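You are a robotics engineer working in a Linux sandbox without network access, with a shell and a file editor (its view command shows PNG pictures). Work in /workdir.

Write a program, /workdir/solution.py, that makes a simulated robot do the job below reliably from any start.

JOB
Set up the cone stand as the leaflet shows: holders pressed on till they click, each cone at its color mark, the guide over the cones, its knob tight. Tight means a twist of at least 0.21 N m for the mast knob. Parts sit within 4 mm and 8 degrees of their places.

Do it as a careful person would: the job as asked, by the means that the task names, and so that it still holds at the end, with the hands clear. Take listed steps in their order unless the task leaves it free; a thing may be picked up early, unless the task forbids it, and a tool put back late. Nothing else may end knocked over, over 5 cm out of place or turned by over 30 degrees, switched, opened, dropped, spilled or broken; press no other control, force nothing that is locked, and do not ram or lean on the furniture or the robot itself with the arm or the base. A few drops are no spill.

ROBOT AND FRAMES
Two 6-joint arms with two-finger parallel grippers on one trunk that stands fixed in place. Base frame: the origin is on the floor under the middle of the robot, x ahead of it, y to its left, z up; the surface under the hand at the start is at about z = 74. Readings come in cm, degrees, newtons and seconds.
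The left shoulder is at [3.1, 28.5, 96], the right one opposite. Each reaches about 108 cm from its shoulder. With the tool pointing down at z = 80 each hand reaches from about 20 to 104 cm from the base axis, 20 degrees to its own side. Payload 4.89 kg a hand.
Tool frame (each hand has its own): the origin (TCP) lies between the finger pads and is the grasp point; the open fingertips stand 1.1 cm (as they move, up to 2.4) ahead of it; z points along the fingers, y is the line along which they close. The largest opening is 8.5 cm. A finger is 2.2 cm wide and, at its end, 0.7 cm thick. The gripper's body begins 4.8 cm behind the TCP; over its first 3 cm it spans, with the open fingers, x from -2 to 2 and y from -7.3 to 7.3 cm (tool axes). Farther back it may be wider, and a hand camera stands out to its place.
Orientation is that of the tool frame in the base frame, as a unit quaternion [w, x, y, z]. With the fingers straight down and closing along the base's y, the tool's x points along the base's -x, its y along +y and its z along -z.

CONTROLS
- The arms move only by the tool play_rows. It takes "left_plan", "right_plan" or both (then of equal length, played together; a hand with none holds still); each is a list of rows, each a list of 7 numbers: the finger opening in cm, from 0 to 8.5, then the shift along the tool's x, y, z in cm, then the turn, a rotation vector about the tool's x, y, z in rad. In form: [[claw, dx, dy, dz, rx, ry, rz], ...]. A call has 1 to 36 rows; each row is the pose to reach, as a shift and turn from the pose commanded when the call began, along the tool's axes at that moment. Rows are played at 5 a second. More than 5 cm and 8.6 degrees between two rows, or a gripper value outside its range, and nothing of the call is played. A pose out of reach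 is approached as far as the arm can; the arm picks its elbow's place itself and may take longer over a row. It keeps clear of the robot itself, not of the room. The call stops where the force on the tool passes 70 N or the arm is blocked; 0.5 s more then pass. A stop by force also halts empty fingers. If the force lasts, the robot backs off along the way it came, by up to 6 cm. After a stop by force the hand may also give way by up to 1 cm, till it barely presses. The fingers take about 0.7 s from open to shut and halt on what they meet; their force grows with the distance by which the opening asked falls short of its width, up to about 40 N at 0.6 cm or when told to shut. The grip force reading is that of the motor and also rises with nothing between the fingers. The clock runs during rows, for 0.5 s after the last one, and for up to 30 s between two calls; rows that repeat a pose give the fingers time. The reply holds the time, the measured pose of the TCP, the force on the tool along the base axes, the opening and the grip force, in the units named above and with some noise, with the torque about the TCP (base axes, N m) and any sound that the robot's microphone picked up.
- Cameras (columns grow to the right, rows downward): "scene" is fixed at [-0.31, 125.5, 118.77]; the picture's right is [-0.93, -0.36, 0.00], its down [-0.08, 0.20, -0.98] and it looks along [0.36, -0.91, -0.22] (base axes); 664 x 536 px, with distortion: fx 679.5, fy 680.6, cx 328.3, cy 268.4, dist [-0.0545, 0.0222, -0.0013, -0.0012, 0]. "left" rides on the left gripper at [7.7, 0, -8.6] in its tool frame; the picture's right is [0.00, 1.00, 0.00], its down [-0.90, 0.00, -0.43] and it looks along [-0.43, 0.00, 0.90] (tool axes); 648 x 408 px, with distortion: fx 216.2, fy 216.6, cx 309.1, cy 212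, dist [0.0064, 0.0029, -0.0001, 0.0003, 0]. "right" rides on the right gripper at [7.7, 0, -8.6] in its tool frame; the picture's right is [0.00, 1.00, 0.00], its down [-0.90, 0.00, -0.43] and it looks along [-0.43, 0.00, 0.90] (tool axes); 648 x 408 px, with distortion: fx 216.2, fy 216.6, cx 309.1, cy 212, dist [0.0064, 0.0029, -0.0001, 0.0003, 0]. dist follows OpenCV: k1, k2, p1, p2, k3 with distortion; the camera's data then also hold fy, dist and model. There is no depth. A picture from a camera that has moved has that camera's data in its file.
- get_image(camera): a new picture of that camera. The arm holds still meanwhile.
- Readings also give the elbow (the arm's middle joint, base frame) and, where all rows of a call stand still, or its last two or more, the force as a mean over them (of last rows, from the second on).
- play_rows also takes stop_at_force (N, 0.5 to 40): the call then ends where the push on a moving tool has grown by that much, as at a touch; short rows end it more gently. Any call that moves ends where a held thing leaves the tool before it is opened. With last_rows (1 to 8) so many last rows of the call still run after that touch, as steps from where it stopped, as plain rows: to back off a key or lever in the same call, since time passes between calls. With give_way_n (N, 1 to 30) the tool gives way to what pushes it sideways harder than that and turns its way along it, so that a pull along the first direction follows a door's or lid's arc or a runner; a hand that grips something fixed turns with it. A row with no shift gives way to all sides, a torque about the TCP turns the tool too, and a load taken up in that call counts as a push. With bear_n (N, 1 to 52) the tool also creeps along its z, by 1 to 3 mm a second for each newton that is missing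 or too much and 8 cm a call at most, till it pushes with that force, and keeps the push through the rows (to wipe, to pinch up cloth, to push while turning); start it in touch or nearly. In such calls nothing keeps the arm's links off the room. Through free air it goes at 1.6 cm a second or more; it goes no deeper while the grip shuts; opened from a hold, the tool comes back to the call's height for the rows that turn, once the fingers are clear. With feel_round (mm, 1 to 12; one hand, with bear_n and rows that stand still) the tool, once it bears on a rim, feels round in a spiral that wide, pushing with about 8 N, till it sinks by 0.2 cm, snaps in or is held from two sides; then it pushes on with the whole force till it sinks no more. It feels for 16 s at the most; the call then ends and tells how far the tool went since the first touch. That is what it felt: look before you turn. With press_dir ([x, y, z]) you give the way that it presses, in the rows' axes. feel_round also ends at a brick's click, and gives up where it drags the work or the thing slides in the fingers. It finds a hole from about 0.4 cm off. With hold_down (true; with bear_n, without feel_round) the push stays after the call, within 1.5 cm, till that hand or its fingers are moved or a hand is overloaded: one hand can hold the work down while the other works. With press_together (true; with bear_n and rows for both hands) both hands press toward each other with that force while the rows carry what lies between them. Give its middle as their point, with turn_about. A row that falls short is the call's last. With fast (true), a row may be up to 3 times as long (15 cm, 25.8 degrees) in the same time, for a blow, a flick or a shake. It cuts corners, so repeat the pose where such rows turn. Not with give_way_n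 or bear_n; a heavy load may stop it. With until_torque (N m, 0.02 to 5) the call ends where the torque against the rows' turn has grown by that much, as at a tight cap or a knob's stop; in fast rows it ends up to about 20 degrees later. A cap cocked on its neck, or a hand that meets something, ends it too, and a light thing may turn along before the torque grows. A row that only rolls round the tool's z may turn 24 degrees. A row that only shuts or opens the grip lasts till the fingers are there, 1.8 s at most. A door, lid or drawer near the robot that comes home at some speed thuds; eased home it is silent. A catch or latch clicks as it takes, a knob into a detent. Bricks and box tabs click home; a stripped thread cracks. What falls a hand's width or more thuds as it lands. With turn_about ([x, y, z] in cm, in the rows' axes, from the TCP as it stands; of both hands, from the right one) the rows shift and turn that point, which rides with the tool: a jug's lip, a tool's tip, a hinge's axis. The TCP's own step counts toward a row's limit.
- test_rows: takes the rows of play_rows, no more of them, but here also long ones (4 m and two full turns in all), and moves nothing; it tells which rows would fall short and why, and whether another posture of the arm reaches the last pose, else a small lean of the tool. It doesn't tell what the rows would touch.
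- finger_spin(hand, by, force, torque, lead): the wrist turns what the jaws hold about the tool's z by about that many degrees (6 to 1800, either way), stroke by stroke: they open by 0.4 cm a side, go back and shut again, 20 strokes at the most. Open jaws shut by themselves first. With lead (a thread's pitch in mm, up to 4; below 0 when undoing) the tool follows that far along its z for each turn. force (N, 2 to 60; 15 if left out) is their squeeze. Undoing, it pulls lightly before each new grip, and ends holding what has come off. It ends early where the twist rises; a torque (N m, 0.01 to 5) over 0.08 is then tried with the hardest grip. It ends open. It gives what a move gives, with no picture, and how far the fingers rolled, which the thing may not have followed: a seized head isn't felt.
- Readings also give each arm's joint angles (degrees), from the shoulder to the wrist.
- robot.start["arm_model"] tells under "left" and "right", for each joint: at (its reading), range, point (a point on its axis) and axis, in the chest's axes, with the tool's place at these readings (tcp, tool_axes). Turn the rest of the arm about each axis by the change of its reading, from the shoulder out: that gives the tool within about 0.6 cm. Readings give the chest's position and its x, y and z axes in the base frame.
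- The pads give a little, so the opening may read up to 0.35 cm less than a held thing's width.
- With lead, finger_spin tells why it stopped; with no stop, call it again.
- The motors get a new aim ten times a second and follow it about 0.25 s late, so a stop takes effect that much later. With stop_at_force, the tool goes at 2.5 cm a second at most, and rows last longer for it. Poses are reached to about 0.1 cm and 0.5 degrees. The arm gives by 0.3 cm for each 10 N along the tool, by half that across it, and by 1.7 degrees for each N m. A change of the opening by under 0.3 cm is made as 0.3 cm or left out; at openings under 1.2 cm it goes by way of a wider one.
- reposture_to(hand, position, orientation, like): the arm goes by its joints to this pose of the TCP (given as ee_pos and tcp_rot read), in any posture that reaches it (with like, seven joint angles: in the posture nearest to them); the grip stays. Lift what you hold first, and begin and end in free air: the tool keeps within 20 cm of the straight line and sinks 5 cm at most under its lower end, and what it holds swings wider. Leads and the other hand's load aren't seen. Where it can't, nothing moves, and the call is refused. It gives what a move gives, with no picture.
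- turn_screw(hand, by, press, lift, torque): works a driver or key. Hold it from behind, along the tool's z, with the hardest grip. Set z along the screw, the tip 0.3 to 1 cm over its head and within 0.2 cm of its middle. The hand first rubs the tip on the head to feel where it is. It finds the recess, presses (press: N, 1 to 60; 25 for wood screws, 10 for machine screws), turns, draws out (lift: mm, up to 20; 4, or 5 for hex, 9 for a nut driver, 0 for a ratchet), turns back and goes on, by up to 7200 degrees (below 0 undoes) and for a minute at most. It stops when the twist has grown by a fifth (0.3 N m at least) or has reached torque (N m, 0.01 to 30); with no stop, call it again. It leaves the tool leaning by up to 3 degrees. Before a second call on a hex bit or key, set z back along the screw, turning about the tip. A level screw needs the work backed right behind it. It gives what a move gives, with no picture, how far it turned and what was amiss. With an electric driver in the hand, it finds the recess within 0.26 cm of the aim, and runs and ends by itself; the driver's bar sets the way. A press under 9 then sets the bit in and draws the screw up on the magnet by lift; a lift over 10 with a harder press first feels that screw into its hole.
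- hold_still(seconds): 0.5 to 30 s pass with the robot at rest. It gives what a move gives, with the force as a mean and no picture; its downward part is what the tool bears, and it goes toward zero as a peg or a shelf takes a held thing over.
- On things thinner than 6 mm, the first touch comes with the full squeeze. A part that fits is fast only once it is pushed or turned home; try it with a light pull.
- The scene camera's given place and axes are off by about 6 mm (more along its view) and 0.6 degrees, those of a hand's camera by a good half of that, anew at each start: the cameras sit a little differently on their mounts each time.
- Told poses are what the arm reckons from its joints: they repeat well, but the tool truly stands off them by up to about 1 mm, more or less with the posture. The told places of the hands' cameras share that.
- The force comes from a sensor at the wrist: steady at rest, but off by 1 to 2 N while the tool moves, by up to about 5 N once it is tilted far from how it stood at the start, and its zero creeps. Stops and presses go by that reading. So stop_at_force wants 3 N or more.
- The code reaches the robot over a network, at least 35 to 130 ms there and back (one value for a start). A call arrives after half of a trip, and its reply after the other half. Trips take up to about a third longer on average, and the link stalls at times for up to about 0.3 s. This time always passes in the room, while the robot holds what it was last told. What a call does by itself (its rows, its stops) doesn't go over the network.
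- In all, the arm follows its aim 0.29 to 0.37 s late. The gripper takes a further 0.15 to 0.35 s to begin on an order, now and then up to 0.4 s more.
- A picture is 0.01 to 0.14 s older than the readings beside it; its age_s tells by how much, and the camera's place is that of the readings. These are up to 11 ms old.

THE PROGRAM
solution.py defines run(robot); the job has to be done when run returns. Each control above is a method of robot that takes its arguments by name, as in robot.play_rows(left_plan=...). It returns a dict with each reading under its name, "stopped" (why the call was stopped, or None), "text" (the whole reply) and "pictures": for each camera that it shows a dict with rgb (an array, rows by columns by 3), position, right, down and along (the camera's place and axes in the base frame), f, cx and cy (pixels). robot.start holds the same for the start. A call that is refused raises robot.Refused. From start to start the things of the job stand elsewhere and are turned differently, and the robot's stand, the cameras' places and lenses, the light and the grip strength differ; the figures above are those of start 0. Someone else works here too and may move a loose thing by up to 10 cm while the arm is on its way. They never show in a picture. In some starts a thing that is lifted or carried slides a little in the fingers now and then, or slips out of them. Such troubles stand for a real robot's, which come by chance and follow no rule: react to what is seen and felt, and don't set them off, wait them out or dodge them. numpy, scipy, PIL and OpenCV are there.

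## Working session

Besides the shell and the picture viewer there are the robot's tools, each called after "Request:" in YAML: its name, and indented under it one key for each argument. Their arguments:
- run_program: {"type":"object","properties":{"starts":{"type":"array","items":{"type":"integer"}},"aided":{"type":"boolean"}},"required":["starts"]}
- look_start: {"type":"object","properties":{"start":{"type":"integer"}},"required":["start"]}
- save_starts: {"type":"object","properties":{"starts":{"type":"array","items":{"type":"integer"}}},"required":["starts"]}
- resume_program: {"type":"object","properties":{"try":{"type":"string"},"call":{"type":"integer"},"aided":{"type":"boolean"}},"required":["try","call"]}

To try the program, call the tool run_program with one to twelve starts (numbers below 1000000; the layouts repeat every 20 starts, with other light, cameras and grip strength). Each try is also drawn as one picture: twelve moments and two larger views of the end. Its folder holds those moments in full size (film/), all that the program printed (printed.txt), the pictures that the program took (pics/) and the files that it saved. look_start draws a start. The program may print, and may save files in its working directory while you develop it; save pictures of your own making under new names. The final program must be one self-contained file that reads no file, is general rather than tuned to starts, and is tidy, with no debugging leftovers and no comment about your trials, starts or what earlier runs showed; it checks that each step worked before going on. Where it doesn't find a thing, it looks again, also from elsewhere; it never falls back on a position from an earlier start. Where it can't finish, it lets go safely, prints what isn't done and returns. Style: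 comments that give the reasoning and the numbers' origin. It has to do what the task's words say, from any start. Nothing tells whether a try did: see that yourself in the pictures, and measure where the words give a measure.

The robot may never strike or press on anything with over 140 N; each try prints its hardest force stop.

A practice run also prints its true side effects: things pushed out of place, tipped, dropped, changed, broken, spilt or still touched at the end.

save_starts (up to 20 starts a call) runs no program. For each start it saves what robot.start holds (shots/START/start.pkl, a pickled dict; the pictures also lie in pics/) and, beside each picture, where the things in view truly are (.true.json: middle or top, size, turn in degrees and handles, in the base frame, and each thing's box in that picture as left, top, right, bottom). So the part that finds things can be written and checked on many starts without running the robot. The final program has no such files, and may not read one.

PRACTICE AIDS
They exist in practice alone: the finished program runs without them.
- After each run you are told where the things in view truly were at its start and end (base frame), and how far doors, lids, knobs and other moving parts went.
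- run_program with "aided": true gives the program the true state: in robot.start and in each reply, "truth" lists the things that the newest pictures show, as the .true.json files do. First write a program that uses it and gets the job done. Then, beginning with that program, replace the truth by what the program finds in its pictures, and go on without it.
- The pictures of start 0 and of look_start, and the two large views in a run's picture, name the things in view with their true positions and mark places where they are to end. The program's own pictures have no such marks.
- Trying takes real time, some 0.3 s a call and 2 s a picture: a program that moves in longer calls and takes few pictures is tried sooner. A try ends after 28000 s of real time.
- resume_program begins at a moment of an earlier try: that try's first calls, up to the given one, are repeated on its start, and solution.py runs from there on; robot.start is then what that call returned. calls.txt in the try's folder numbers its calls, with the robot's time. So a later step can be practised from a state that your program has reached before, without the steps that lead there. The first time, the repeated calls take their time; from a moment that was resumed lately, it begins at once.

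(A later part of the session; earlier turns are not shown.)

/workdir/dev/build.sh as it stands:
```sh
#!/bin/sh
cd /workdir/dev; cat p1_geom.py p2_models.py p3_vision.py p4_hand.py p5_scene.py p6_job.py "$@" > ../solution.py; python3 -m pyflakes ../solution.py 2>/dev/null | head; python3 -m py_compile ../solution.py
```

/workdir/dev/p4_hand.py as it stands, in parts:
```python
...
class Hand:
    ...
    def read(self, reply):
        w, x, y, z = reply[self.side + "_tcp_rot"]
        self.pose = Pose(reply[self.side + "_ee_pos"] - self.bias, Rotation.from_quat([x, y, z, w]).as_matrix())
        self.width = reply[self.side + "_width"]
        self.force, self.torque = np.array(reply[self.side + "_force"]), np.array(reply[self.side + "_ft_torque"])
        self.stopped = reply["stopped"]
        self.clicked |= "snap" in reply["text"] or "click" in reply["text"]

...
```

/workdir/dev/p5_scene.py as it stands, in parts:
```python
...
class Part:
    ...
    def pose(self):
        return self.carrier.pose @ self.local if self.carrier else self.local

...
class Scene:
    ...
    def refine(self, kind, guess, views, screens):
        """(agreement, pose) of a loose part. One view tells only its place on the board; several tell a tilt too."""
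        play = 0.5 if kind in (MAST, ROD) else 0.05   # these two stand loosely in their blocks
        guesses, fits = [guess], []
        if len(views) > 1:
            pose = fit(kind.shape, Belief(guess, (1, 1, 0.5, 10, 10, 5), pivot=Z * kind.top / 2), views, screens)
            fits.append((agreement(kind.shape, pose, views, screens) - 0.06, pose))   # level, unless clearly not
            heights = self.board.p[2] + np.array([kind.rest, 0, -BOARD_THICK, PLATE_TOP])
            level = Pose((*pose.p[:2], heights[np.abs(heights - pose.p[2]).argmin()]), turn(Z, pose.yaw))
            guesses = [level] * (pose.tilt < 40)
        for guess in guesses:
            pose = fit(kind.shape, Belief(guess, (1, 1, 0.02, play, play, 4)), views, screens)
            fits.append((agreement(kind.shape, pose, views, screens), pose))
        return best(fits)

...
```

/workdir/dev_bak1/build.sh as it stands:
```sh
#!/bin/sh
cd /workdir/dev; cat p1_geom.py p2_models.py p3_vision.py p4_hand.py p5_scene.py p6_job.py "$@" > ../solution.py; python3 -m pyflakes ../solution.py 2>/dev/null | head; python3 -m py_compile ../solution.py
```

```bash
cd /workdir/dev; sed -n 1,300p p6_job.py
```

```text
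# ---------------------------------------------------------------- moving the hands and the parts

class Workplace:
    """Both hands over the board: getting about, looking, picking up and setting down."""

    def __init__(self, robot):
        self.hands = [Hand(robot, "left"), Hand(robot, "right")]
        self.scene = None
        self.marks = None   # the colours of the base's four marks

    def held(self, hand):
        return next((part for part in self.scene.parts if part.carrier is hand), None)

    def nearest_hand(self, point):
        return min(self.hands, key=lambda hand: flat(point - hand.shoulder))

    # ------------------------------------------------------------ getting about

    def park(self, hand):
        """Beside the board's near corner, out of the other hand's way."""
        goal = Pose((42, 45 * hand.outward, 108), DOWN)
        if np.linalg.norm(hand.pose.p - goal.p) > 2:
            self.travel(hand, goal, alone=False)

    def travel(self, hand, goal, alone=True):
        """Up, over and down, no higher than it takes to clear everything: what slips then hasn't far to fall."""
        for other in self.hands:
            if alone and other is not hand:
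                self.park(other)
        part = self.held(hand)
        opening = hand.width if part else max(hand.width, hand.opening)

        def over(pose, z):   # far out, the arm can't lift as high as near its shoulder
            raised = (pose.shifted(Z * rise) for rise in np.arange(z - pose.p[2], 0, -1.0))
            return next((tool for tool in raised if hand.reaches(tool, stretch=0.99)), pose)

        # An empty hand crosses above the tallest loose part, in case one has been moved into its way.
        lowest = min(hand.pose.p[2], goal.p[2]) if part or flat(goal.p - hand.pose.p) < 3 else self.scene.board.p[2] + 20
        for z, pull in itertools.product(lowest + np.arange(0, 40.0), (0, 8, 16)):
            a, b = over(hand.pose, z), over(goal, z)
            via = between(a, b, 0.5)
            stops = [a, via.shifted((-pull, 0, max(z - via.p[2], 0))), b] if pull else [a, b]
            tools = [a] + [tool for start, end in zip(stops, stops[1:]) for tool in line(start, end, 1.5)]
            ground, things = self.scene.clearance(hand, tools, opening, part, part and part.local)
            if ground > 0.8 and things > 1.0 and hand.reaches(*tools[1:], stretch=0.995):
                for stop in (*stops, goal):
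                    if np.linalg.norm(stop.p - hand.pose.p) > 0.3 or stop is b:
                        hand.move(stop, 2.0 if part else 3.5)   # gently with a load
                return
        raise Trouble(f"no free way for the {hand.side} hand")

    def look_from(self, hand, place, yaw=0.0, lean=0.0):
        """A picture with the TCP at that place, or as near to it as the hand gets freely."""
        for back, up in sorted(itertools.product(range(0, 30, 3), range(0, 24, 3)), key=sum):
            tool = Pose(place + back * unit((hand.shoulder - place) * (1, 1, 0)) + up * Z, tool_axes(yaw, lean))
            if hand.reaches(tool) and min(self.scene.clearance(hand, [tool], 8.5)) > 2:
                self.travel(hand, tool)
                return hand.look()
        raise Trouble(f"no place for the {hand.side} hand to look from")

    # ------------------------------------------------------------ finding the parts

    def survey(self):
        """Finds the board, calibrates both hand cameras on it and finds the parts."""
        for x, z in ((58, 110), (45, 115), (68, 115)):
            for hand in self.hands:
                hand.move(Pose((x, 24 * hand.outward, z), DOWN))
            board = find_board([hand.look() for hand in self.hands])
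            if board:
                break
        else:
            raise Trouble("the board wasn't found")
        self.scene, regions = Scene(board), []
        for hand in self.hands:
            self.calibrate_camera(hand)
            regions.append(self.look_over(hand, 0))
        if not self.scene.take_stock(KIT, regions, 3):
            self.restock()

    def calibrate_camera(self, hand):
        """Finds the error of the camera's mount from the base and the guide, seen under rolls and tilts."""
        scene = self.scene
        parts = base, _ = scene.one(BASE), scene.one(GUIDE)
        before = None if base.lost else base.pose
        for attempt in range(4):
            for part in parts:
                part.lose()
            view = self.look_from(hand, scene.board @ (4, 5 * attempt * hand.outward, 28))
            if not scene.take_stock((BASE, GUIDE), [(scene.board.p, (20, 22), [view])], 2 if attempt else 1):
                continue
            views = [self.look_from(hand, scene.board @ (x, 0, 19), yaw, lean)
                     for yaw, lean, x in ((0, -20, -1), (80, 0, -3), (0, 25, -6), (-80, 0, -3), (0, 0, -1))]
            things = [(part.kind.shape, Belief(part.pose, (1, 1, 0.3, 0.05, 0.05, 2))) for part in parts]
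            mount, poses = calibrate(views, things, hand.mount)
            scores = [agreement(part.kind.shape, pose, [view]) for part, pose in zip(parts, poses) for view in views]
            print("  ", hand.side, mount.p, np.degrees(rotvec(mount.R)), [p.p for p in poses], np.round(scores, 2))  # DEV
            if min(scores) > FAIR:   # else one of the two was moved between the pictures
                break
        else:
            raise Trouble("the base and the guide weren't both found")
        hand.mount = mount
        # The arms disagree by about 1 mm; the second one takes the first one's frame.
        if before and np.linalg.norm(poses[0].p - before.p) < 0.4:
            hand.bias = poses[0].p - before.p
            hand.pose = hand.pose.shifted(-hand.bias)
        for part, pose in zip(parts, poses):
            part.put(pose.shifted(-hand.bias))
        scene.board.p[2] = base.pose.p[2]
        scene.blocks[GUIDE] = (stand_shape(rectangle(-8, 2, -12, 12), -GUIDE_REST, -0.1), parts[1].pose)
        patch = np.array([(MARK_X + x, y, PLATE_TOP) for x in (-0.3, 0, 0.3) for y in (-1.5, -1.2, -0.9, 0.9, 1.2, 1.5)])
        self.marks = [colour_at(poses[0] @ (patch + y * Y), views, ()) for y in PIN_Y]

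    def look_over(self, hand, shift):
        """Three pictures of the hand's half of the board, as a region to search in."""
        board = self.scene.board
        views = [self.look_from(hand, board @ (x + shift, y * hand.outward, z))
                 for x, y, z in ((-3, 17, 25), (3, 29, 33), (-3, 40, 25))]
        return board @ (0, 24 * hand.outward, 0), (22 + abs(shift), 26 + abs(shift)), views

    def look_round(self, place):
        """Three pictures of what lies round a place, as a region to search in."""
        above = np.append(place[:2], self.scene.board.p[2] + 22)
        hand = self.nearest_hand(place)
        return place, (16, 16), [self.look_from(hand, above + shift) for shift in ((-3, 10, 0), (6, 0, 5), (-3, -10, 0))]

    def restock(self, place=None):
        """After a change: checks the loose parts round that place and looks for the lost ones, further and further."""
        scene = self.scene
        for shift in (0, 8, -8) if place is None else (None, 0, 8, -8):
            regions = [self.look_round(place)] if shift is None else [self.look_over(hand, shift) for hand in self.hands]
            for part in scene.known():
                middle, half, views = min(regions, key=lambda region: flat(region[0] - part.middle))
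                if not part.carrier and (np.abs(part.middle - middle)[:2] < half).all() and scene.track(part, views) < FAIR:
                    part.lose()
            if scene.take_stock(KIT, regions):
                return
        raise Trouble("not found: " + ", ".join(part.kind.name for part in scene.parts if part.lost))

    # ------------------------------------------------------------ choosing a grip

    def best_turn(self, hand, part, pose, tool_in_part, opening, rise=4.0, give=0.0):
        """(cost, tool in the part's frame): the part's like turn that suits the hand best at that pose.

        The hand may stay up to give higher than the grip asks, to keep its fingertips off the ground.
        """
        options = [(np.inf, None)]
        for like in part.kind.turns:
            tool = pose @ like @ tool_in_part
            if tool.up[2] > -0.3 or abs(tool.R[2, 1]) > 0.6 or not hand.reaches(tool):
                continue
            lift = np.clip(0.12 - self.scene.clearance(hand, [tool], part.kind.width)[0], 0, give) if give else 0
            tool = tool.shifted(Z * lift)
            tools = [tool, tool.shifted(Z * rise / 2), tool.shifted(Z * rise), tool.shifted(-4 * tool.up)]
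            if part.kind is KNOB and rise != 4:   # on the stud, it has to be turned as well
                tools += [pose @ Pose(R=turn(Z, a)) @ pose.inv() @ tool for a in (-45, 45)]
            if hand.reaches(*tools):
                ground, things = self.scene.clearance(hand, tools, opening, part)
                if ground > 0.05 and things > 0.1:
                    stretch = max(hand.wrist(tool)[1] for tool in tools)
                    cost = abs(heading(tool)) / 200 + max(0.8 - things, 0) + 3 * max(stretch - 0.8, 0) + lift
                    options.append((cost, pose.inv() @ tool))
        return min(options, key=lambda item: item[0])

    def grips(self, part, pose):
        """Yields (least cost of those to come, cost, hand, tool in the part's frame, width) for a part at that pose."""
        kind = part.kind
        for lean in sorted(range(-150, 151, 10) if kind.foot else range(-100, 101, 10), key=abs):
            axes, a = tool_axes(0, lean), np.radians(lean)
            # The pads meet the part's axis 1.1 behind their tips, whose lowest corner stays at kind.tips.
            height, width = kind.tips + 1.1 * (abs(np.cos(a)) + abs(np.sin(a))), kind.width
            if abs(lean) > 100:
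                height, width = 0.4, kind.foot
            tool = Pose(Z * height - (fingertip(width) - 1.1) * axes[:, 2], axes)
            for hand, flip in itertools.product(self.hands, (0, 180) if kind.period == 360 else (0,)):
                cost, grip = self.best_turn(hand, part, pose, Pose(R=turn(Z, flip)) @ tool, width + 2.0, give=0.9)
                if grip:
                    yield abs(lean) / 25, abs(lean) / 25 + cost + 0.25 * (hand is not self.nearest_hand(pose.p)), hand, grip, width

    def plan(self, part, grips, goal, rise=4.0):
        """(cost, hand, tool in the part's frame, width): the best of the grips that is free at the goal too."""
        choice = (np.inf, None, None, None)
        for least, cost, hand, grip, width in grips:
            if least > choice[0]:
                break
            if cost < choice[0]:
                cost += self.best_turn(hand, part, goal, grip, width + 1.3, rise)[0]
                choice = min(choice, (cost, hand, grip, width), key=lambda item: item[0])
        return choice

    def better_rest(self, part, seat, cost):
        """(plan, pose) to lay a fallen part down so that it can be taken to its seat at less than that cost, or None."""
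        scene, kind = self.scene, part.kind
        grips = list(self.grips(part, part.pose))
        spots = scene.board @ [(x, y, 0) for x in range(-8, 9, 4) for y in range(-33, 34, 3)]
        room = np.minimum(scene.gap(spots + 0.5 * Z, part), 12)
        spots = spots[np.argsort(flat(spots - part.middle) / 10 - room + 0.1 * np.maximum(spots[:, 0] - 58, 0))]
        spots = [spot for k, spot in enumerate(spots) if k == 0 or flat(spots[:k] - spot).min() > 3.5][:2] + list(spots[1:12:5])
        upright = [kind.resting(0, a) for a in ((0, 80, -80) if kind is GUIDE else (0,))] * (kind not in (MAST, ROD))
        lying = [kind.resting(kind.lying, a) for a in (0, 60, -60, 180, 120, -120)] * (kind is not GUIDE)
        for way, spot in itertools.product(upright + lying, spots):
            pose = way.shifted(spot)
            if scene.gap(pose @ kind.shape.hull, part).min() > 1:
                plan = self.plan(part, grips, pose.shifted(0.25 * Z))
                if plan[1] and self.plan(part, self.grips(part, pose), seat, kind.clear + 2)[0] < cost - 0.3:
                    return plan, pose
        return None

    # ------------------------------------------------------------ picking up and setting down

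    def confirm(self, part):
        """Looks whether a loose part is still in its place, as someone may have moved it; returns the pictures."""
        hand = self.nearest_hand(part.middle)
        above = np.append(part.middle[:2], max(2 * part.middle[2] - self.scene.board.p[2] + 11, self.scene.board.p[2] + 20))
        views = [self.look_from(hand, above + side * hand.outward * Y) for side in ((7,) if part.pose.tilt < 5 else (-7, 7))]
        if self.scene.track(part, views) < FAIR:
            part.lose()
            raise Trouble("it isn't where it was")
        return views

    def pick(self, part, views, hand, tool, width):
        """Grips a loose part with the tool at that pose in its frame, looking again on the way."""
        scene, kind = self.scene, part.kind
        planned = part.pose @ tool
        print("   pick", kind.name, hand.side, "heading", round(heading(planned)), "lean", round(angle(tool.up, -Z)), "tool tilt", round(angle(planned.up, -Z)))  # DEV
        hand.opening = width + 2.0
        self.travel(hand, planned.shifted(-max(kind.top - kind.tips + 1.5, 4) * planned.up))
        for final in (False, True):
            views = [hand.look()] + ([] if final else views)
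            if not scene.track(part, views):
                part.lose()
                raise Trouble("it was gone when the hand got there")
            grasp = part.pose @ tool
            if flat(grasp.p - planned.p) > 1.2 or angle(grasp.up, planned.up) > 8:
                raise Trouble("it lies otherwise than it seemed from afar")
            if not final:
                hand.move(grasp.shifted(grasp.up * ((hand.pose.p - grasp.p) @ grasp.up)))
                hand.feel(grasp.p - hand.pose.p, 8)
                if np.linalg.norm(grasp.p - hand.pose.p) > 0.5:
                    raise Trouble("the fingers met something on their way round it")
        if flat(grasp.p - hand.pose.p) > 0.12:
            hand.move(Pose((*grasp.p[:2], hand.pose.p[2]), grasp.R))
        hand.jaws(0)
        if abs(hand.width - width) > 0.45:
            raise Trouble(f"the fingers shut to {hand.width} cm, not to {width}")
        hand.gripped, part.home = hand.width, part.pose
        hand.look()  # DEV
        # The pads centre the part and turn it square to themselves.
        pad, square_on = tool @ (0, 0, fingertip(width) - 1.1), hand.pose.inv() @ part.pose
        R = swing(square_on.R @ tool.R[:, 1], Y) @ square_on.R
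        part.put(hand.pose @ Pose((square_on @ pad) * (1, 0, 1) - R @ pad, R), hand)

    def check_grip(self, hand, part, view):
        """Measures the held part anew. It can slide along the pads and swing between them.

        One picture tells distance poorly, so a slide is believed only where it agrees clearly better.
        """
        if not hand.holds():
            raise Trouble("it has left the fingers")
        shape, pad, fits = part.kind.aloft or part.kind.shape, part.local.inv() @ (0, 0, fingertip(hand.width) - 1.1), []
        for handicap, sigma, reaches in ((0, (0.02, 0.02, 0.02, 0.4, 0.1, 1), (3, 2, 1.5)),
                                         (0.1, (0.2, 0.02, 0.5, 0.4, 4, 1), (16, 12, 10, 8, 6, 4, 3, 2, 1.5, 1.5))):
            pose = fit(shape, Belief(part.pose, sigma, hand.pose.R, pad), [view], reaches=reaches)
            fits.append((agreement(shape, pose, [view]) - handicap, pose))
            seen = hand.pose.inv() @ pose  # DEV
            print("   grip", part.kind.name, handicap, round(fits[-1][0] + handicap, 2), "pad", seen @ pad - part.local @ pad, "foot", seen.p - part.local.p, "rot", np.degrees(rotvec(seen.R @ part.local.R.T)), "w", hand.width, view.no)  # DEV
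        part.put(best(fits)[1], hand)

    def let_go(self, hand, part):
        hand.jaws(hand.width + 1.3)
        hand.move(hand.pose.shifted(-max(part.kind.top - part.kind.tips + 2, 4) * hand.pose.up), 2)

    def set_down(self, hand, part, pose):
        """Lowers the held part to that pose by feel, and lets it go."""
        _, grip = self.best_turn(hand, part, pose.shifted(0.25 * Z), part.local.inv(), hand.width + 1.3)
        self.travel(hand, (pose @ (grip or part.local.inv())).shifted(3.5 * Z))
        self.check_grip(hand, part, hand.look())
        hand.feel(-Z * ((part.pose @ part.kind.shape.hull)[:, 2].min() - (pose @ part.kind.shape.hull)[:, 2].min() + 0.4), 4)
        part.put(part.pose)
        self.let_go(hand, part)

    def fetch(self, part, seat):
        """Grips a loose part so that it can be taken to its seat; returns the hand.

        A fallen part is first stood up, or laid down another way round, where that gives a better grip.
        """
        for _ in range(4):
            views = self.confirm(part)
            cost, *plan = self.plan(part, self.grips(part, part.pose), seat, part.kind.clear + 2)
            detour = (part.pose.tilt > 40 or cost == np.inf) and self.better_rest(part, seat, cost)
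            print("   plan", round(cost, 2), detour and (detour[1].p, round(detour[1].tilt)))  # DEV
            if not detour:
                break
            (_, hand, *grip), pose = detour
            self.pick(part, views, hand, *grip)
            self.set_down(hand, part, pose)
        if cost == np.inf or detour:
            raise Trouble("there is no free grip on it")
        self.pick(part, views, *plan)
        return plan[0]
```

```bash
cd /workdir/dev; sed -n 301,560p p6_job.py; echo ------; cat x_log.py k5.py; echo -----; cat dv.py
```

```text
    def free_hands(self):
        """After trouble: puts back what is still held, and draws the fingers out of what is not."""
        for hand in self.hands:
            part = self.held(hand)
            if part and hand.holds():
                try:
                    hand.move(hand.pose.shifted(4 * Z), 2)
                    self.set_down(hand, part, part.home)
                except Trouble:
                    if self.held(hand) and hand.holds():
                        hand.feel(-40 * Z, 3)   # no way back: down onto whatever is below
            if self.held(hand):
                part.lose()
                hand.wait(2)   # what fell may still be rolling
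            hand.jaws(max(hand.opening, min(hand.width + 1.3, 8.5)))
            if self.scene.clearance(hand, [hand.pose], hand.opening)[1] < 1.5:
                hand.move(hand.pose.shifted(-5 * hand.pose.up), 2)


# ---------------------------------------------------------------- putting the stand together

# Offsets to try in turn when a part misses its mouth: the fits forgive about 1 mm.
PECKS = [np.zeros(3)] + [turn(Z, a) @ X * r for r, n in ((0.13, 6), (0.26, 12)) for a in np.arange(n) * 360 / n]


class Job(Workplace):
    def seat_pose(self, part, target, seat):
        """Where the part is to go: in line with the mouth of its target, which may lean in its play."""
        mouth = target.pose @ (seat + Z * part.kind.mouth)
        up = unit(mouth - self.scene.one(BASE).pose @ (SOCKET_X, 0, PLATE_TOP)) if part.kind is KNOB else Z
        return Pose(mouth - up * part.kind.mouth, swing(Z, up) @ turn(Z, target.pose.yaw))

    def measure(self, part, views):
        """Measures a part of the stand anew, after all that it rests on; returns the agreement, 0 if it is hidden."""
        scene, shape = self.scene, part.kind.shape
        if part.carrier:
            self.measure(part.carrier, views)
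            play = 0.05 if part.kind is HOLDER else 1.5
            belief = Belief(part.carrier.pose @ part.seat, (0.1, 0.1, 0.03, play, play, 3))
        else:
            belief = Belief(part.pose, (0.5, 0.5, 0.02, 0.05, 0.05, 2))
        screens = [(other.kind.shape, other.pose) for other in scene.known() if other is not part]
        if sum(len(view.edges(shape, part.pose, screens)[0]) for view in views) < 25:
            return 0
        starts = [part.pose]
        if part.kind is GUIDE:   # its long bar swings further in its play than a fit reaches
            ways = [Pose(R=belief.pose.R @ turn(Z, a)) for a in range(-10, 11, 2)]
            starts.append(next(search(shape, ways, belief.pose.p, (1, 1), views, screens)))
        poses = [fit(shape, belief, views, screens, (9, 6, 4, 3, 2, 1.5, 1.5), start) for start in starts]
        score, pose = best((agreement(shape, pose, views, screens), pose) for pose in poses)
        print("   measure", part.kind.name, round(score, 2), "moved", pose.p - part.pose.p, "top", pose @ (0, 0, part.kind.top), "yaw", round(pose.yaw, 1), "tilt", round(pose.tilt, 1), views[-1].no)  # DEV
        if score < FAINT or pose.tilt > 6:
            return 0
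        if part.kind is not HOLDER:   # the base tells a holder's place better than the holder does
            part.put(pose, part.carrier)
        return score

    def in_place(self, hand, part):
        """Whether the part is seen on its seat: from where the hand is, else from the sides."""
        if self.measure(part, [hand.look()]) > GOOD:
            return True
        above = part.pose @ (0, 0, part.kind.top + 9)
        for shifts in (((0, 6, 0), (0, -6, 0)), ((5, 0, 4), (-5, 0, 4))):
            if self.measure(part, [self.look_from(hand, above + shift) for shift in shifts]) > FAIR:
                return True
        return False

    def join(self, hand, part, target, seat):
        """Brings the held part into the mouth of its target; returns the force that the wrist read in free air."""
        kind = part.kind
        _, grip = self.best_turn(hand, part, self.seat_pose(part, target, seat), part.local.inv(), kind.width + 1.3, kind.clear + 2)
        if grip is None:
            raise Trouble("its place is out of reach")
        like = grip @ part.local

        def over(height, side=(0, 0, 0)):
            pose = self.seat_pose(part, target, seat)
            return (pose @ like @ part.local.inv()).shifted(pose.up * height + side)

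        for tries, offset in enumerate(PECKS):
            if tries % 4 == 0:
                # What is held hides the wobbly top of the mast, so that is seen from both sides first.
                views = []
                for side in (-4, 4, 0) if target.kind in (MAST, ROD, GUIDE) else (0,):
                    self.travel(hand, over(kind.clear + 1.5, side * over(0).R[:, 1]))
                    views.append(hand.look())
                self.check_grip(hand, part, views[-1])
                if not self.measure(target.carrier if kind is CONE else target, views):
                    raise Trouble(f"the {target.kind.name} isn't where it was")
            hand.move(over(kind.clear + 0.3, offset), 2)
            free = hand.force
            hand.feel(over(kind.mouth - 1, offset).p - hand.pose.p, 15 if kind is HOLDER else 5)
            sunk = over(kind.mouth).p[2] - hand.pose.p[2]
            print("   peck", tries, "sunk", round(sunk, 2), "off", (hand.pose.p - over(kind.mouth - sunk).p)[:2], hand.force, hand.stopped and "stop")  # DEV
            if not hand.holds():
                raise Trouble("it has left the fingers")
            if sunk > 0.3:
                return free
            hand.move(hand.pose.shifted(Z * (kind.clear + 0.3 - kind.mouth + sunk)), 1)
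        raise Trouble("it doesn't go in")

    def press_home(self, hand, part, seat, free):
        """Pushes the part down to its seat (a pose); a holder has to click as well."""
        kind = part.kind
        hand.clicked = False
        hand.feel(-Z * (part.pose.p[2] - seat.p[2] - 0.3), kind.push)
        for force in (kind.push, kind.push, 1.2 * kind.push + 2, 1.4 * kind.push + 4):
            hand.press(-Z, force, 1.4 + max(part.pose.p[2] - seat.p[2], 0))
            left = part.pose.p[2] - seat.p[2]
            print("   press", force, "left", part.pose.p - seat.p, hand.force, hand.clicked)  # DEV
            if left < -1.5:
                raise Trouble("it went past its seat")
            if left < 0.25 and hand.force[2] - free[2] > force / 2 and (hand.clicked or kind is not HOLDER):
                return
        # Pulling a holder off its pin again would lift the base.
        raise (Impasse if kind is HOLDER else Trouble)("it doesn't go home")

    def tighten(self, hand, knob, guide):
        """Screws the knob down in strokes about its own axis, in small steps once the twist rises."""
        seat = self.seat_pose(knob, guide, HUB_TOP * Z)
        axis = Pose(knob.pose.p, seat.R)
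        grip, proud = axis.inv() @ hand.pose, knob.pose.p[2] - seat.p[2]

        def tool(a):   # it sinks by 0.2 a turn, twice the pitch, so that it keeps a light push on the thread
            return axis @ Pose(Z * a * 0.2 / 360, turn(Z, a)) @ grip

        def swung():
            return (axis.inv() @ hand.pose @ grip.inv()).yaw

        def swing_to(goal, step=8.0, **options):
            arc = np.linspace(swung(), goal, int(np.ceil(abs(goal - swung()) / step)) + 1)[1:]
            hand.play([tool(a) for a in (*arc, goal)], **options)

        def twist():
            return (hand.torque + np.cross(hand.pose.p - axis.p, hand.force) / 100) @ axis.up

        def free(half):
            tools = [tool(a) for a in np.linspace(-half, half, 9)]
            return hand.reaches(*tools) and self.scene.clearance(hand, tools, KNOB.width + 1, knob)[0] > 1

        half = next((half for half in (80, 60) if free(half)), 45)
        zero, wary, firm = twist(), 0, 0
        # The thread runs with 0.03 N m for six turns; then the twist grows by 0.012 N m a degree.
        # The aim is 0.33; a weak grip may slip on the flutes before, so 20 degrees at over 0.26 do as well.
        for _ in range(10 * 180 // half + 60):
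            if swung() < 4 - half:
                hand.jaws(KNOB.width + 1)
                axis, proud = axis.shifted(-axis.up * proud), 0   # from now on the fingers stay just over the hub
                swing_to(half, 20, fast=True)
                zero = twist()
                hand.jaws(0)
            if wary:
                swing_to(swung() - 4)
            else:
                swing_to(-half, until_torque=0.1)
            wary = 8 if hand.stopped or twist() - zero > 0.1 else max(wary - 1, 0)
            firm += twist() - zero > 0.26
            print("   turn", round(swung()), round(twist() - zero, 3), hand.width, hand.force, wary, bool(hand.stopped))  # DEV
            if twist() - zero > 0.33 or firm == 5:
                break
        else:
            raise Impasse("it doesn't get tight")
        # The twist has dragged the guide to the end of its play; the knob, being tight, takes it back.
        swing_to(swung() + 6, 2)
        for _ in range(5):
            seen = self.measure(guide, [hand.look()])
            askew = wrap(guide.pose.yaw - self.scene.one(BASE).pose.yaw) if seen else -3 * (twist() - zero > -0.02)
            print("   askew", askew, twist() - zero)  # DEV
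            if abs(askew) < 1.5 or twist() - zero < -0.1:
                break
            swing_to(swung() - np.clip(askew, -5, 5), 2)

    def mount(self, part, target, seat):
        """Takes a loose part to its seat, a point in the target's frame, and looks whether it stays there."""
        print("MOUNT", part.kind.name, part.pose.p)  # DEV
        hand = self.fetch(part, self.seat_pose(part, target, seat))
        free = self.join(hand, part, target, seat)
        try:
            if part.kind is KNOB:
                self.tighten(hand, part, target)
            else:
                self.press_home(hand, part, self.seat_pose(part, target, seat), free)
        except Impasse:
            part.put(part.pose)
            raise
        hand.relax(free)
        part.seat = Pose(seat, turn(Z, 90 * round((part.pose.yaw - target.pose.yaw) / 90)))
        part.put(target.pose @ part.seat, target)
        self.let_go(hand, part)
        if not self.in_place(hand, part):
            part.lose()
            raise Trouble("it isn't seen in its place")

    def step(self, kind, target, seat, choose=None):
        """Mounts one part of that kind, trying anew after trouble."""
        for _ in range(6):
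            part = (choose or self.nearest_loose)(kind)
            try:
                self.mount(part, target, np.array(seat, float))
                return part
            except Trouble as trouble:
                print(f"Trouble with the {kind.name}: {trouble}.")
                self.free_hands()
                self.restock(part.middle)
        raise Impasse(f"the {kind.name} couldn't be fitted")

    def nearest_loose(self, kind):
        return min(self.scene.loose(kind), key=lambda part: flat(part.middle - self.scene.one(BASE).middle))

    def next_cone(self, kind):
        """The loose cone for the first empty mark, by the pairing of all that are left whose colours agree best."""
        cones = self.scene.loose(kind)

        def misfit(order):
            d = np.array([cone.colour - colour for cone, colour in zip(order, self.marks[-len(cones):])])
            light = d.mean(1)   # orange and brown differ mostly in lightness, which the lamps shift for all alike
            return np.sum((d - light[:, None]) ** 2) + 0.3 * np.sum((light - light.mean()) ** 2)
        print("   colours", np.round(sorted(misfit(o) for o in itertools.permutations(cones))[:2], 3))  # DEV
        return min(itertools.permutations(cones), key=misfit)[0]

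    def assemble(self):
        """The leaflet's steps, in its order."""
        self.survey()
        base = self.scene.one(BASE)
        holders = [self.step(HOLDER, base, (0, y, PLATE_TOP)) for y in PIN_Y]
        for holder in holders:
            self.step(CONE, holder, (0, 0, FLANGE_TOP), self.next_cone)
        mast = self.step(MAST, base, (SOCKET_X, 0, PLATE_TOP))
        rod = self.step(ROD, mast, (0, 0, MAST_TOP - MAST_BORE))
        guide = self.step(GUIDE, rod, (0, 0, COLLAR_TOP))
        self.step(KNOB, guide, (0, 0, HUB_TOP))
        for hand in self.hands:
            self.park(hand)


def run(robot):
    job = Job(robot)
    try:
        job.assemble()
        print("DONE")
    except (Trouble, Impasse) as trouble:
        print("GAVE UP", trouble)
        job.free_hands()

------
# ---- DEV
import pickle, sys, time, traceback
np.set_printoptions(precision=3, suppress=True, linewidth=170)
LOG, JOB, LINES = [], [], []
_print = print
def print(*a, **k):
    t = ' '.join(str(x) for x in a); LINES.append(t); open('dev.txt', 'a').write(t + '\n')
def _pp(p): return None if p is None else (p.p, p.R)
_look = Hand.look
def _logged(self):
    v = _look(self)
    f = sys._getframe(1); tag = f.f_code.co_name + '<' + f.f_back.f_code.co_name
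    LOG.append(dict(tag=tag, side=self.side, tool=_pp(self.pose), width=self.width, bias=self.bias, eye=_pp(self.eye), mount=_pp(self.mount),
                    parts=[(p.kind.name, p.pose.p, p.pose.R, p.carrier is self) for p in (JOB[0].scene.known() if JOB and JOB[0].scene else [])]))
    v.no = len(LOG) - 1
    return v
Hand.look = _logged
_init = Workplace.__init__
def _init2(self, robot):
    _init(self, robot); JOB.append(self)
Workplace.__init__ = _init2
class Counted:
    def __init__(s, r, n=0): s.r, s.n, s.start = r, n, r.start; s.Refused = r.Refused
    def __getattr__(s, k):
        f = getattr(s.r, k)
        def g(**kw):
            s.n += 1
            r = f(**kw)
            if 'heard' in r['text']: print('   HEARD', s.n, r['text'][r['text'].index('heard'):][:90].split('\n')[0])
            return r
        return g
def snapshot(job, tag):
    sc = job.scene
    own = lambda c: None if c is None else ('hand', job.hands.index(c)) if isinstance(c, Hand) else ('part', sc.parts.index(c))
    st = dict(hands=[{k: _pp(v) if isinstance(v, Pose) else v for k, v in h.__dict__.items() if k != 'robot'} for h in job.hands],
              board=_pp(sc.board), marks=job.marks, blocks={k.name: (s.solids, s.hull, _pp(p)) for k, (s, p) in sc.blocks.items()},
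              parts=[dict(kind=p.kind.name, carrier=own(p.carrier), local=_pp(p.local), colour=p.colour, lost=p.lost, seat=_pp(p.seat), home=_pp(p.home)) for p in sc.parts])
    n = job.hands[0].robot.n
    print('SNAP', tag, 'call', n, 'cpu', round(time.process_time()))
    pickle.dump(st, open(f'snap_{n}.pkl', 'wb'))
def restore(robot, path):
    st = pickle.load(open(path, 'rb')); job = Job.__new__(Job); job.hands = []; JOB.append(job)
    for d in st['hands']:
        h = Hand.__new__(Hand); h.robot = robot; h.clicked = False; h.gripped = d['width']; h.__dict__.update(d)
        for k in ('mount', 'eye', 'pose'): setattr(h, k, Pose(*d[k]))
        job.hands.append(h)
    sc = job.scene = Scene(Pose(*st['board'])); job.marks = st['marks']; sc.parts = []
    kinds = {k.name: k for k in KIT}
    for d in st['parts']:
        p = Part(kinds[d['kind']]); p.local = Pose(*d['local']); p.colour = d['colour']; p.lost = d.get('lost', False)
        for k in ('seat', 'home'): setattr(p, k, d.get(k) and Pose(*d[k]))
        sc.parts.append(p)
    for d, p in zip(st['parts'], sc.parts):
        if d['carrier']: p.carrier = (job.hands if d['carrier'][0] == 'hand' else sc.parts)[d['carrier'][1]]
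    if isinstance(st['blocks'], dict):
        for k, (solids, hull, p) in st['blocks'].items():
            s = Shape(); s.solids, s.hull = solids, hull; sc.blocks[kinds[k]] = (s, Pose(*p))
    else:
        for k, b in zip((MAST, ROD), st['blocks']): sc.blocks[k] = (stand_shape(square(3.6), 0, 2.4), Pose(*b))
    return job
for _cls, _name in ((Job, 'mount'), (Workplace, 'free_hands')):
    def _wrap(f, name):
        def g(self, *a, **k):
            if self.scene: snapshot(self, name + ' ' + ' '.join(x.kind.name for x in a[:1]))
            return f(self, *a, **k)
        return g
    setattr(_cls, _name, _wrap(getattr(_cls, _name), _name))
def SUMMARY():
    key = [l[:130] for l in LINES if not l.startswith(('  ', 'SNAP', 'MOUNT'))]
    return 'pecks ' + ''.join(l.split()[1] + ' ' for l in LINES if l.startswith('   peck')) + '\n' + '\n'.join(key[-10:])
def devrun(f):
    try: f()
    finally:
        _print(SUMMARY()); pickle.dump(LOG, open('log.pkl', 'wb'))
_run = run
def run(robot): devrun(lambda: _run(Counted(robot)))
def rest_of(job):
    """continue an assembly from a restored state"""
    sc = job.scene; base = sc.one(BASE)
    on = lambda kind, t, y=None: next((p for p in sc.all(kind) if p.carrier is t and (y is None or abs(p.seat.p[1] - y) < 1)), None)
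    holders = [on(HOLDER, base, y) or job.step(HOLDER, base, (0, y, PLATE_TOP)) for y in PIN_Y]
    for h in holders: on(CONE, h) or job.step(CONE, h, (0, 0, FLANGE_TOP), job.next_cone)
    mast = on(MAST, base) or job.step(MAST, base, (SOCKET_X, 0, PLATE_TOP))
    rod = on(ROD, mast) or job.step(ROD, mast, (0, 0, MAST_TOP - MAST_BORE))
    guide = on(GUIDE, rod) or job.step(GUIDE, rod, (0, 0, COLLAR_TOP))
    job.step(KNOB, guide, (0, 0, HUB_TOP))
    for hand in job.hands: job.park(hand)
    print('DONE')

def run(robot):
    def f():
        job = restore(Counted(robot, 237), '/workdir/runs/021_start7/snap_237.pkl')
        job.hands[0].gripped = 4.25
        part = job.held(job.hands[0]); job.free_hands(); job.restock(part.middle); rest_of(job)
    devrun(f)
-----
# dev helpers
import pickle,sys,os,glob,json,time
HERE=os.path.dirname(os.path.abspath(__file__))
for f in ('p1_geom.py','p2_models.py','p3_vision.py','p4_hand.py','p5_scene.py','p6_job.py'): exec(open(os.path.join(HERE,f)).read())
np.set_printoptions(precision=3,suppress=True,linewidth=170)
View.no=-1
KINDS={k.name:k for k in KIT}
def overlay(view,items,sc=3,crop=None,screens=(),g=0.7,label=''):
    im=cv2.resize(view.rgb[:,:,::-1],None,fx=sc,fy=sc,interpolation=cv2.INTER_CUBIC); im=(255*(np.clip(im,0,255)/255)**g).astype(np.uint8)
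    allp=[]
    for shape,pose in items:
        e,n,o,w=view.match(shape,pose,2,[s for s in screens if s[1] is not pose])
        if not len(e): continue
        uv=(view.project(e[:,:3])+0.5)*sc-0.5; allp.append(uv)
        for p,oo,ww in zip(uv,o,w):
            c=(0,255,0) if ww>0.3 and abs(oo)<0.8 else (0,200,255) if ww>0.3 else (0,0,255)
            cv2.circle(im,(int(p[0]*16),int(p[1]*16)),14,c,-1,cv2.LINE_AA,4)
    if crop:
        c=np.vstack(allp) if allp else np.array([[300*sc,200*sc]]); c=(c.max(0)+c.min(0))/2
        im=cv2.getRectSubPix(im,crop,(float(int(c[0])),float(int(c[1]))))
    cv2.putText(im,label,(3,14),0,0.5,(0,255,255),1)
    return im
def sheet(ims,cols,out='/tmp/a.png'):
    h=max(i.shape[0] for i in ims); w=max(i.shape[1] for i in ims)
    ims=[cv2.copyMakeBorder(i,0,h-i.shape[0],0,w-i.shape[1],0) for i in ims]
    while len(ims)%cols: ims.append(ims[0]*0)
    cv2.imwrite(out,np.vstack([np.hstack(ims[i:i+cols]) for i in range(0,len(ims),cols)]))
def load(name,final=True):
    d=os.path.join(HERE,'../runs',name); log=pickle.load(open(d+'/log.pkl','rb'))
    files=[f for f in sorted(glob.glob(d+'/pics/*.json')) if not os.path.basename(f).startswith('000') and 'true' not in f and 'scene' not in f]
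    files=files[-len(log):]; assert len(files)==len(log),(len(files),len(log))
    last={e['side']:e for e in log}; out=[]
    for i,(f,e) in enumerate(zip(files,log)):
        pic=json.load(open(f)); pic['rgb']=cv2.imread(f[:-5]+'.png')[:,:,::-1]
        c=last[e['side']] if final else e
        tool=Pose(*e['tool']).shifted(e['bias']-c['bias']); told=tool@Pose(*e['eye']) if 'eye' in e else camera_pose(pic).shifted(-c['bias'])
        v=View(pic,told,Pose(*c['mount']),(gripper_shape(e['width']),tool)); v.tag=e['tag']; v.side=e['side']; v.tool=tool; v.width=e['width']; v.no=i; v.age=pic.get('age_s')
        v.parts=[(n,Pose(p,R),h) for n,p,R,h in e['parts']]; out.append(v)
    return out
def cut(v,point,half=40,sc=3,g=0.7,label=''):
    u=v.project(np.array(point,float)); im=cv2.getRectSubPix(v.rgb[:,:,::-1].copy(),(2*half,2*half),(float(u[0]),float(u[1])))
    im=cv2.resize(im,None,fx=sc,fy=sc,interpolation=cv2.INTER_CUBIC); im=(255*(np.clip(im,0,255)/255)**g).astype(np.uint8)
    cv2.putText(im,label or f'{v.no}',(3,14),0,0.5,(0,255,255),1); return im
def whole(v,sc=1,g=0.7):
    im=cv2.resize(v.rgb[:,:,::-1],None,fx=sc,fy=sc,interpolation=cv2.INTER_AREA); im=(255*(np.clip(im,0,255)/255)**g).astype(np.uint8)
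    cv2.putText(im,f'{v.no} {v.tag}',(3,14),0,0.5,(0,255,255),1); return im
```

```bash
cd /workdir/dev; python3 - <<'E'
s=open('p5_scene.py').read()
s=s.replace("guesses = [level] * (pose.tilt < 40)","guesses = [level] if pose.tilt < 40 else []")
open('p5_scene.py','w').write(s)
E
./build.sh x_log.py k5.py
```

```text
(no output)
```

Request:
resume_program:
  try: "021_start7"
  call: 237
  aided: true

```text
start 7: the program ran to its end; ended at 882 s after 267 calls; force stops 0; side effects: none; picture: runs/023_start7/film.png
truly, at the start (base frame, cm): cone stand base middle [78.5, 11.3, 78.7], turned -90.0 degrees; thread cone middle [75.9, 43.7, 80.6], turned -14.0 degrees; thread cone middle [67.5, 35.4, 80.6], turned -101.0 degrees; thread cone middle [78.0, 34.0, 80.6], turned -36.0 degrees; thread cone middle [67.5, 50.1, 80.6], turned 101.0 degrees; lower mast middle [82.4, -10.7, 81.9], turned -90.0 degrees; mast rod middle [82.3, -18.7, 82.7], turned -90.0 degrees; thread guide middle [63.0, 11.4, 77.0], turned -90.0 degrees; cone holder middle [68.6, -13.4, 77.1], turned 72.0 degrees; cone holder middle [66.5, -31.8, 76.9], turned -18.0 degrees; cone holder middle [76.7, -9.5, 77.1], turned -121.0 degrees; cone holder middle [76.6, -26.5, 77.1], turned 11.0 degrees; mast knob middle [57.0, -6.1, 75.8], turned 71.0 degrees; cone stand board middle [72.0, 11.3, 75.6], turned -90.0 degrees
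truly, at the end (base frame, cm): cone stand base middle [78.5, 11.3, 78.7], turned -90.0 degrees; thread cone middle [76.8, 22.5, 82.7], turned -14.0 degrees; thread cone middle [76.8, 15.1, 82.7], turned -116.0 degrees; thread cone middle [76.8, 7.6, 82.7], turned -7.0 degrees; thread cone middle [76.7, 0.1, 82.7], turned -97.0 degrees; lower mast middle [83.0, 11.3, 83.5], turned -90.0 degrees; mast rod middle [82.6, 11.3, 95.3], turned -90.0 degrees; thread guide middle [79.4, 11.3, 100.7], turned -91.0 degrees; cone holder middle [76.8, 15.0, 78.7], turned 72.0 degrees; cone holder middle [76.6, 0.1, 78.7], turned -21.0 degrees; cone holder middle [76.8, 22.5, 78.7], turned -119.0 degrees; cone holder middle [76.7, 7.5, 78.7], turned 6.0 degrees; mast knob middle [82.2, 11.2, 102.8], turned 58.0 degrees
pecks 0 0 0 0 0 
DONE
```

```bash
cd /workdir/runs/023_start7; grep -v "   turn" dev.txt | cut -c1-220 | head -120
```

```text
SNAP free_hands  call 237 cpu 0
   stock cone 2 0.83 [66.1   47.479 77.665] -117 94 [np.float64(0.83), np.float64(0.5), np.float64(0.48), np.float64(0.36)]
   colours [0.089]
SNAP mount cone call 249 cpu 27
MOUNT cone [66.1   47.479 77.665]
   track cone 0.77 [66.072 47.431 77.671] -116.3 94.5 4
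   plan 1.79 (array([64.575, 41.592, 74.87 ]), 0)
   pick cone left heading -117 lean 30 tool tilt 65
   track cone 0.74 [66.066 47.372 77.597] -116.1 95.0 4
   track cone 0.78 [66.045 47.326 77.596] -116.2 95.0 6
   grip cone 0 0.75 pad [0.007 0.002 0.025] foot [0.    0.023 0.029] rot [-0.047 -0.046  0.176] w 4.28 8
   grip cone 0.1 0.85 pad [-0.051 -0.001  0.111] foot [-0.104 -0.012  0.141] rot [ 0.022 -0.379 -0.087] w 4.28 8
   track cone 0.92 [64.784 41.448 74.85 ] -0.9 0.3 9
   plan 0.49 False
   pick cone left heading -1 lean 0 tool tilt 0
   track cone 0.91 [64.731 41.496 74.891] -0.9 0.0 9
   track cone 0.92 [64.707 41.507 74.901] -0.9 0.0 11
   grip cone 0 0.87 pad [-0.004 -0.002  0.001] foot [-0.007  0.017  0.001] rot [-0.123 -0.016 -0.004] w 4.32 13
   grip cone 0.1 0.86 pad [-0.016 -0.003  0.014] foot [-0.024  0.017  0.014] rot [-0.133 -0.056 -0.008] w 4.32 13
   measure base 0.74 moved [-0.024  0.02   0.004] top [76.789 11.29  82.436] yaw -0.3 tilt 0.0 13
   peck 0 sunk 0.98 off [ 0.047 -0.041] [ 0.  -0.1 -0.5] None
   press 8 left [ 0.066 -0.     0.05 ] [-1.9  0.5  8.1] False
   measure base 0.75 moved [-0.006 -0.008 -0.002] top [76.784 11.281 82.434] yaw -0.3 tilt 0.0 14
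   measure cone 0.77 moved [-0.032 -0.028  0.008] top [76.704  0.05  88.336] yaw -0.3 tilt 0.2 14
SNAP mount mast call 296 cpu 31
MOUNT mast [ 82.463 -10.831  74.863]
   track mast 0.89 [ 82.522 -10.718  74.859] -0.6 0.4 15
   plan 1.3 False
   pick mast right heading -1 lean 20 tool tilt 20
   track mast 0.89 [ 82.445 -10.798  74.86 ] -0.5 0.2 15
   track mast 0.87 [ 82.502 -10.742  74.842] -0.3 0.1 17
   grip mast 0 0.82 pad [-0.004  0.015  0.008] foot [-0.008  0.005  0.01 ] rot [ 0.051 -0.021 -0.008] w 1.8 19
   grip mast 0.1 0.83 pad [-0.126  0.021  0.136] foot [-0.021  0.     0.098] rot [0.126 0.527 0.066] w 1.8 19
   measure base 0.75 moved [-0.009 -0.011 -0.   ] top [76.775 11.27  82.434] yaw -0.3 tilt 0.0 19
   peck 0 sunk 1.01 off [0.049 0.027] [ 0.7 -0.3 -1.2] None
   press 20 left [0.131 0.028 0.008] [-1.6 -2.4 19.5] False
   measure base 0.78 moved [0.059 0.002 0.001] top [76.835 11.272 82.435] yaw -0.4 tilt 0.0 20
   measure mast 0.85 moved [ 0.012 -0.009 -0.015] top [83.237 11.211 90.416] yaw 0.2 tilt 0.1 20
SNAP mount rod call 325 cpu 32
MOUNT rod [ 82.388 -18.794  74.859]
   track rod 0.8 [ 82.443 -18.688  74.859] 1.6 0.1 21
   plan 1.7 False
   pick rod right heading 2 lean 30 tool tilt 30
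   track rod 0.79 [ 82.415 -18.738  74.854] 0.4 0.0 21
   track rod 0.83 [ 82.498 -18.742  74.846] -0.5 0.3 23
   grip rod 0 0.76 pad [ 0.002  0.017 -0.001] foot [ 0.007  0.031 -0.004] rot [0.132 0.025 0.343] w 1.2 27
   grip rod 0.1 0.77 pad [-0.049  0.02   0.049] foot [0.017 0.032 0.01 ] rot [0.102 0.314 0.278] w 1.2 27
   measure base 0.78 moved [-0.072 -0.008  0.002] top [76.761 11.265 82.436] yaw -0.3 tilt 0.0 27
   measure mast 0.76 moved [-0.072 -0.03   0.019] top [83.104 11.214 90.439] yaw -0.2 tilt 0.1 27
   peck 0 sunk 1.01 off [0.028 0.034] [ 0.9 -1.1 -2. ] None
   press 20 left [0.133 0.078 0.004] [ 0.2 -1.4 19. ] False
   measure base 0.83 moved [ 0.001 -0.024  0.   ] top [76.761 11.241 82.437] yaw -0.3 tilt 0.0 28
   measure mast 0.91 moved [ 0.075  0.015 -0.006] top [83.436 11.203 90.432] yaw -1.0 tilt 1.1 28
   measure rod 0.85 moved [-0.023  0.013 -0.012] top [ 83.455  11.222 102.969] yaw -0.3 tilt 0.4 28
SNAP mount guide call 358 cpu 34
MOUNT guide [65.918 11.31  75.91 ]
   track guide 0.87 [65.926 11.296 75.922] -0.4 0.1 29
   plan 0.9 False
   pick guide left heading 0 lean 10 tool tilt 10
   track guide 0.88 [65.928 11.304 75.902] -0.3 0.0 29
   track guide 0.87 [65.934 11.321 75.901] -0.3 0.0 31
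   grip guide 0 0.81 pad [0.01 0.   0.01] foot [ 0.01  -0.002  0.01 ] rot [0.098 0.023 0.201] w 2.8 35
   grip guide 0.1 0.81 pad [0.01  0.001 0.023] foot [ 0.014 -0.001  0.022] rot [0.105 0.135 0.204] w 2.8 35
   measure base 0.67 moved [ 0.027  0.024 -0.008] top [76.788 11.264 82.428] yaw -0.3 tilt 0.0 35
   measure rod 0.72 moved [-0.137 -0.012  0.026] top [ 83.152  11.236 102.987] yaw -0.0 tilt 0.3 35
   peck 0 sunk 1.06 off [ 0.028 -0.043] [ 0.7 -0.3  0.1] None
   press 8 left [0.095 0.018 0.072] [-0.1 -0.1  8.6] False
   measure base 0.7 moved [ 0.023 -0.022  0.001] top [76.81  11.242 82.429] yaw -0.1 tilt 0.0 36
   measure guide 0.73 moved [-0.768 -0.06   0.042] top [ 82.3    11.162 101.826] yaw -0.2 tilt 3.3 36
SNAP mount knob call 390 cpu 36
MOUNT knob [57.031 -6.14  74.859]
   track knob 0.82 [57.006 -6.176 74.857] -0.4 0.0 37
   plan 1.15 False
   pick knob left heading 0 lean 0 tool tilt 0
   track knob 0.65 [56.888 -6.384 74.956] -0.4 6.2 37
   track knob 0.64 [56.922 -6.363 74.957] 0.4 6.2 39
   grip knob 0 0.72 pad [-0.003 -0.006 -0.005] foot [-0.003 -0.004 -0.005] rot [-0.059 -0.003  0.01 ] w 2.92 43
   grip knob 0.1 0.71 pad [ 0.08  -0.004 -0.106] foot [ 0.087 -0.002 -0.106] rot [-0.072  0.283  0.012] w 2.92 43
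   measure base 0.68 moved [-0.014  0.001 -0.01 ] top [76.797 11.241 82.419] yaw -0.4 tilt 0.0 43
   measure mast 0.7 moved [ 0.004  0.033 -0.003] top [82.867 11.208 90.409] yaw -0.3 tilt 1.4 43
   measure rod 0.68 moved [ 0.166 -0.008 -0.013] top [ 82.302  11.21  102.94 ] yaw -0.7 tilt 2.4 43
   measure guide 0.86 moved [0.769 0.034 0.064] top [ 82.317  11.19  101.817] yaw -0.3 tilt 3.3 43
   peck 0 sunk 0.54 off [-0.01  -0.076] [-0.3 -1.3  1.3] stop
   measure base 0.65 moved [-0.016 -0.061  0.002] top [76.78  11.18  82.421] yaw -1.5 tilt 0.0 44
   measure mast 0.77 moved [-0.062 -0.002  0.003] top [82.713 11.088 90.412] yaw 0.1 tilt 1.7 44
   measure rod 0.73 moved [0.019 0.009 0.003] top [ 81.955  10.73  102.931] yaw -0.0 tilt 3.5 44
   measure guide 0.83 moved [-0.02   0.012 -0.063] top [ 82.069  10.76  101.751] yaw -1.7 tilt 1.8 44
   askew -0.2543206045146178 0.0045993172467184255
   measure base 0.64 moved [-0.008  0.048 -0.005] top [76.773 11.228 82.415] yaw -0.5 tilt 0.0 45
   measure mast 0.7 moved [-0.011  0.016  0.001] top [82.822 11.201 90.41 ] yaw 0.7 tilt 1.2 45
   measure rod 0.87 moved [-0.011  0.013  0.004] top [ 82.477  11.443 102.954] yaw 2.6 tilt 1.8 45
   measure guide 0.88 moved [-0.162 -0.193 -0.002] top [ 82.331  11.189 101.768] yaw -1.3 tilt 1.4 45
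   measure knob 0.77 moved [ 0.004  0.036 -0.002] top [ 82.295  11.226 103.566] yaw -1.3 tilt 1.3 45
DONE
```

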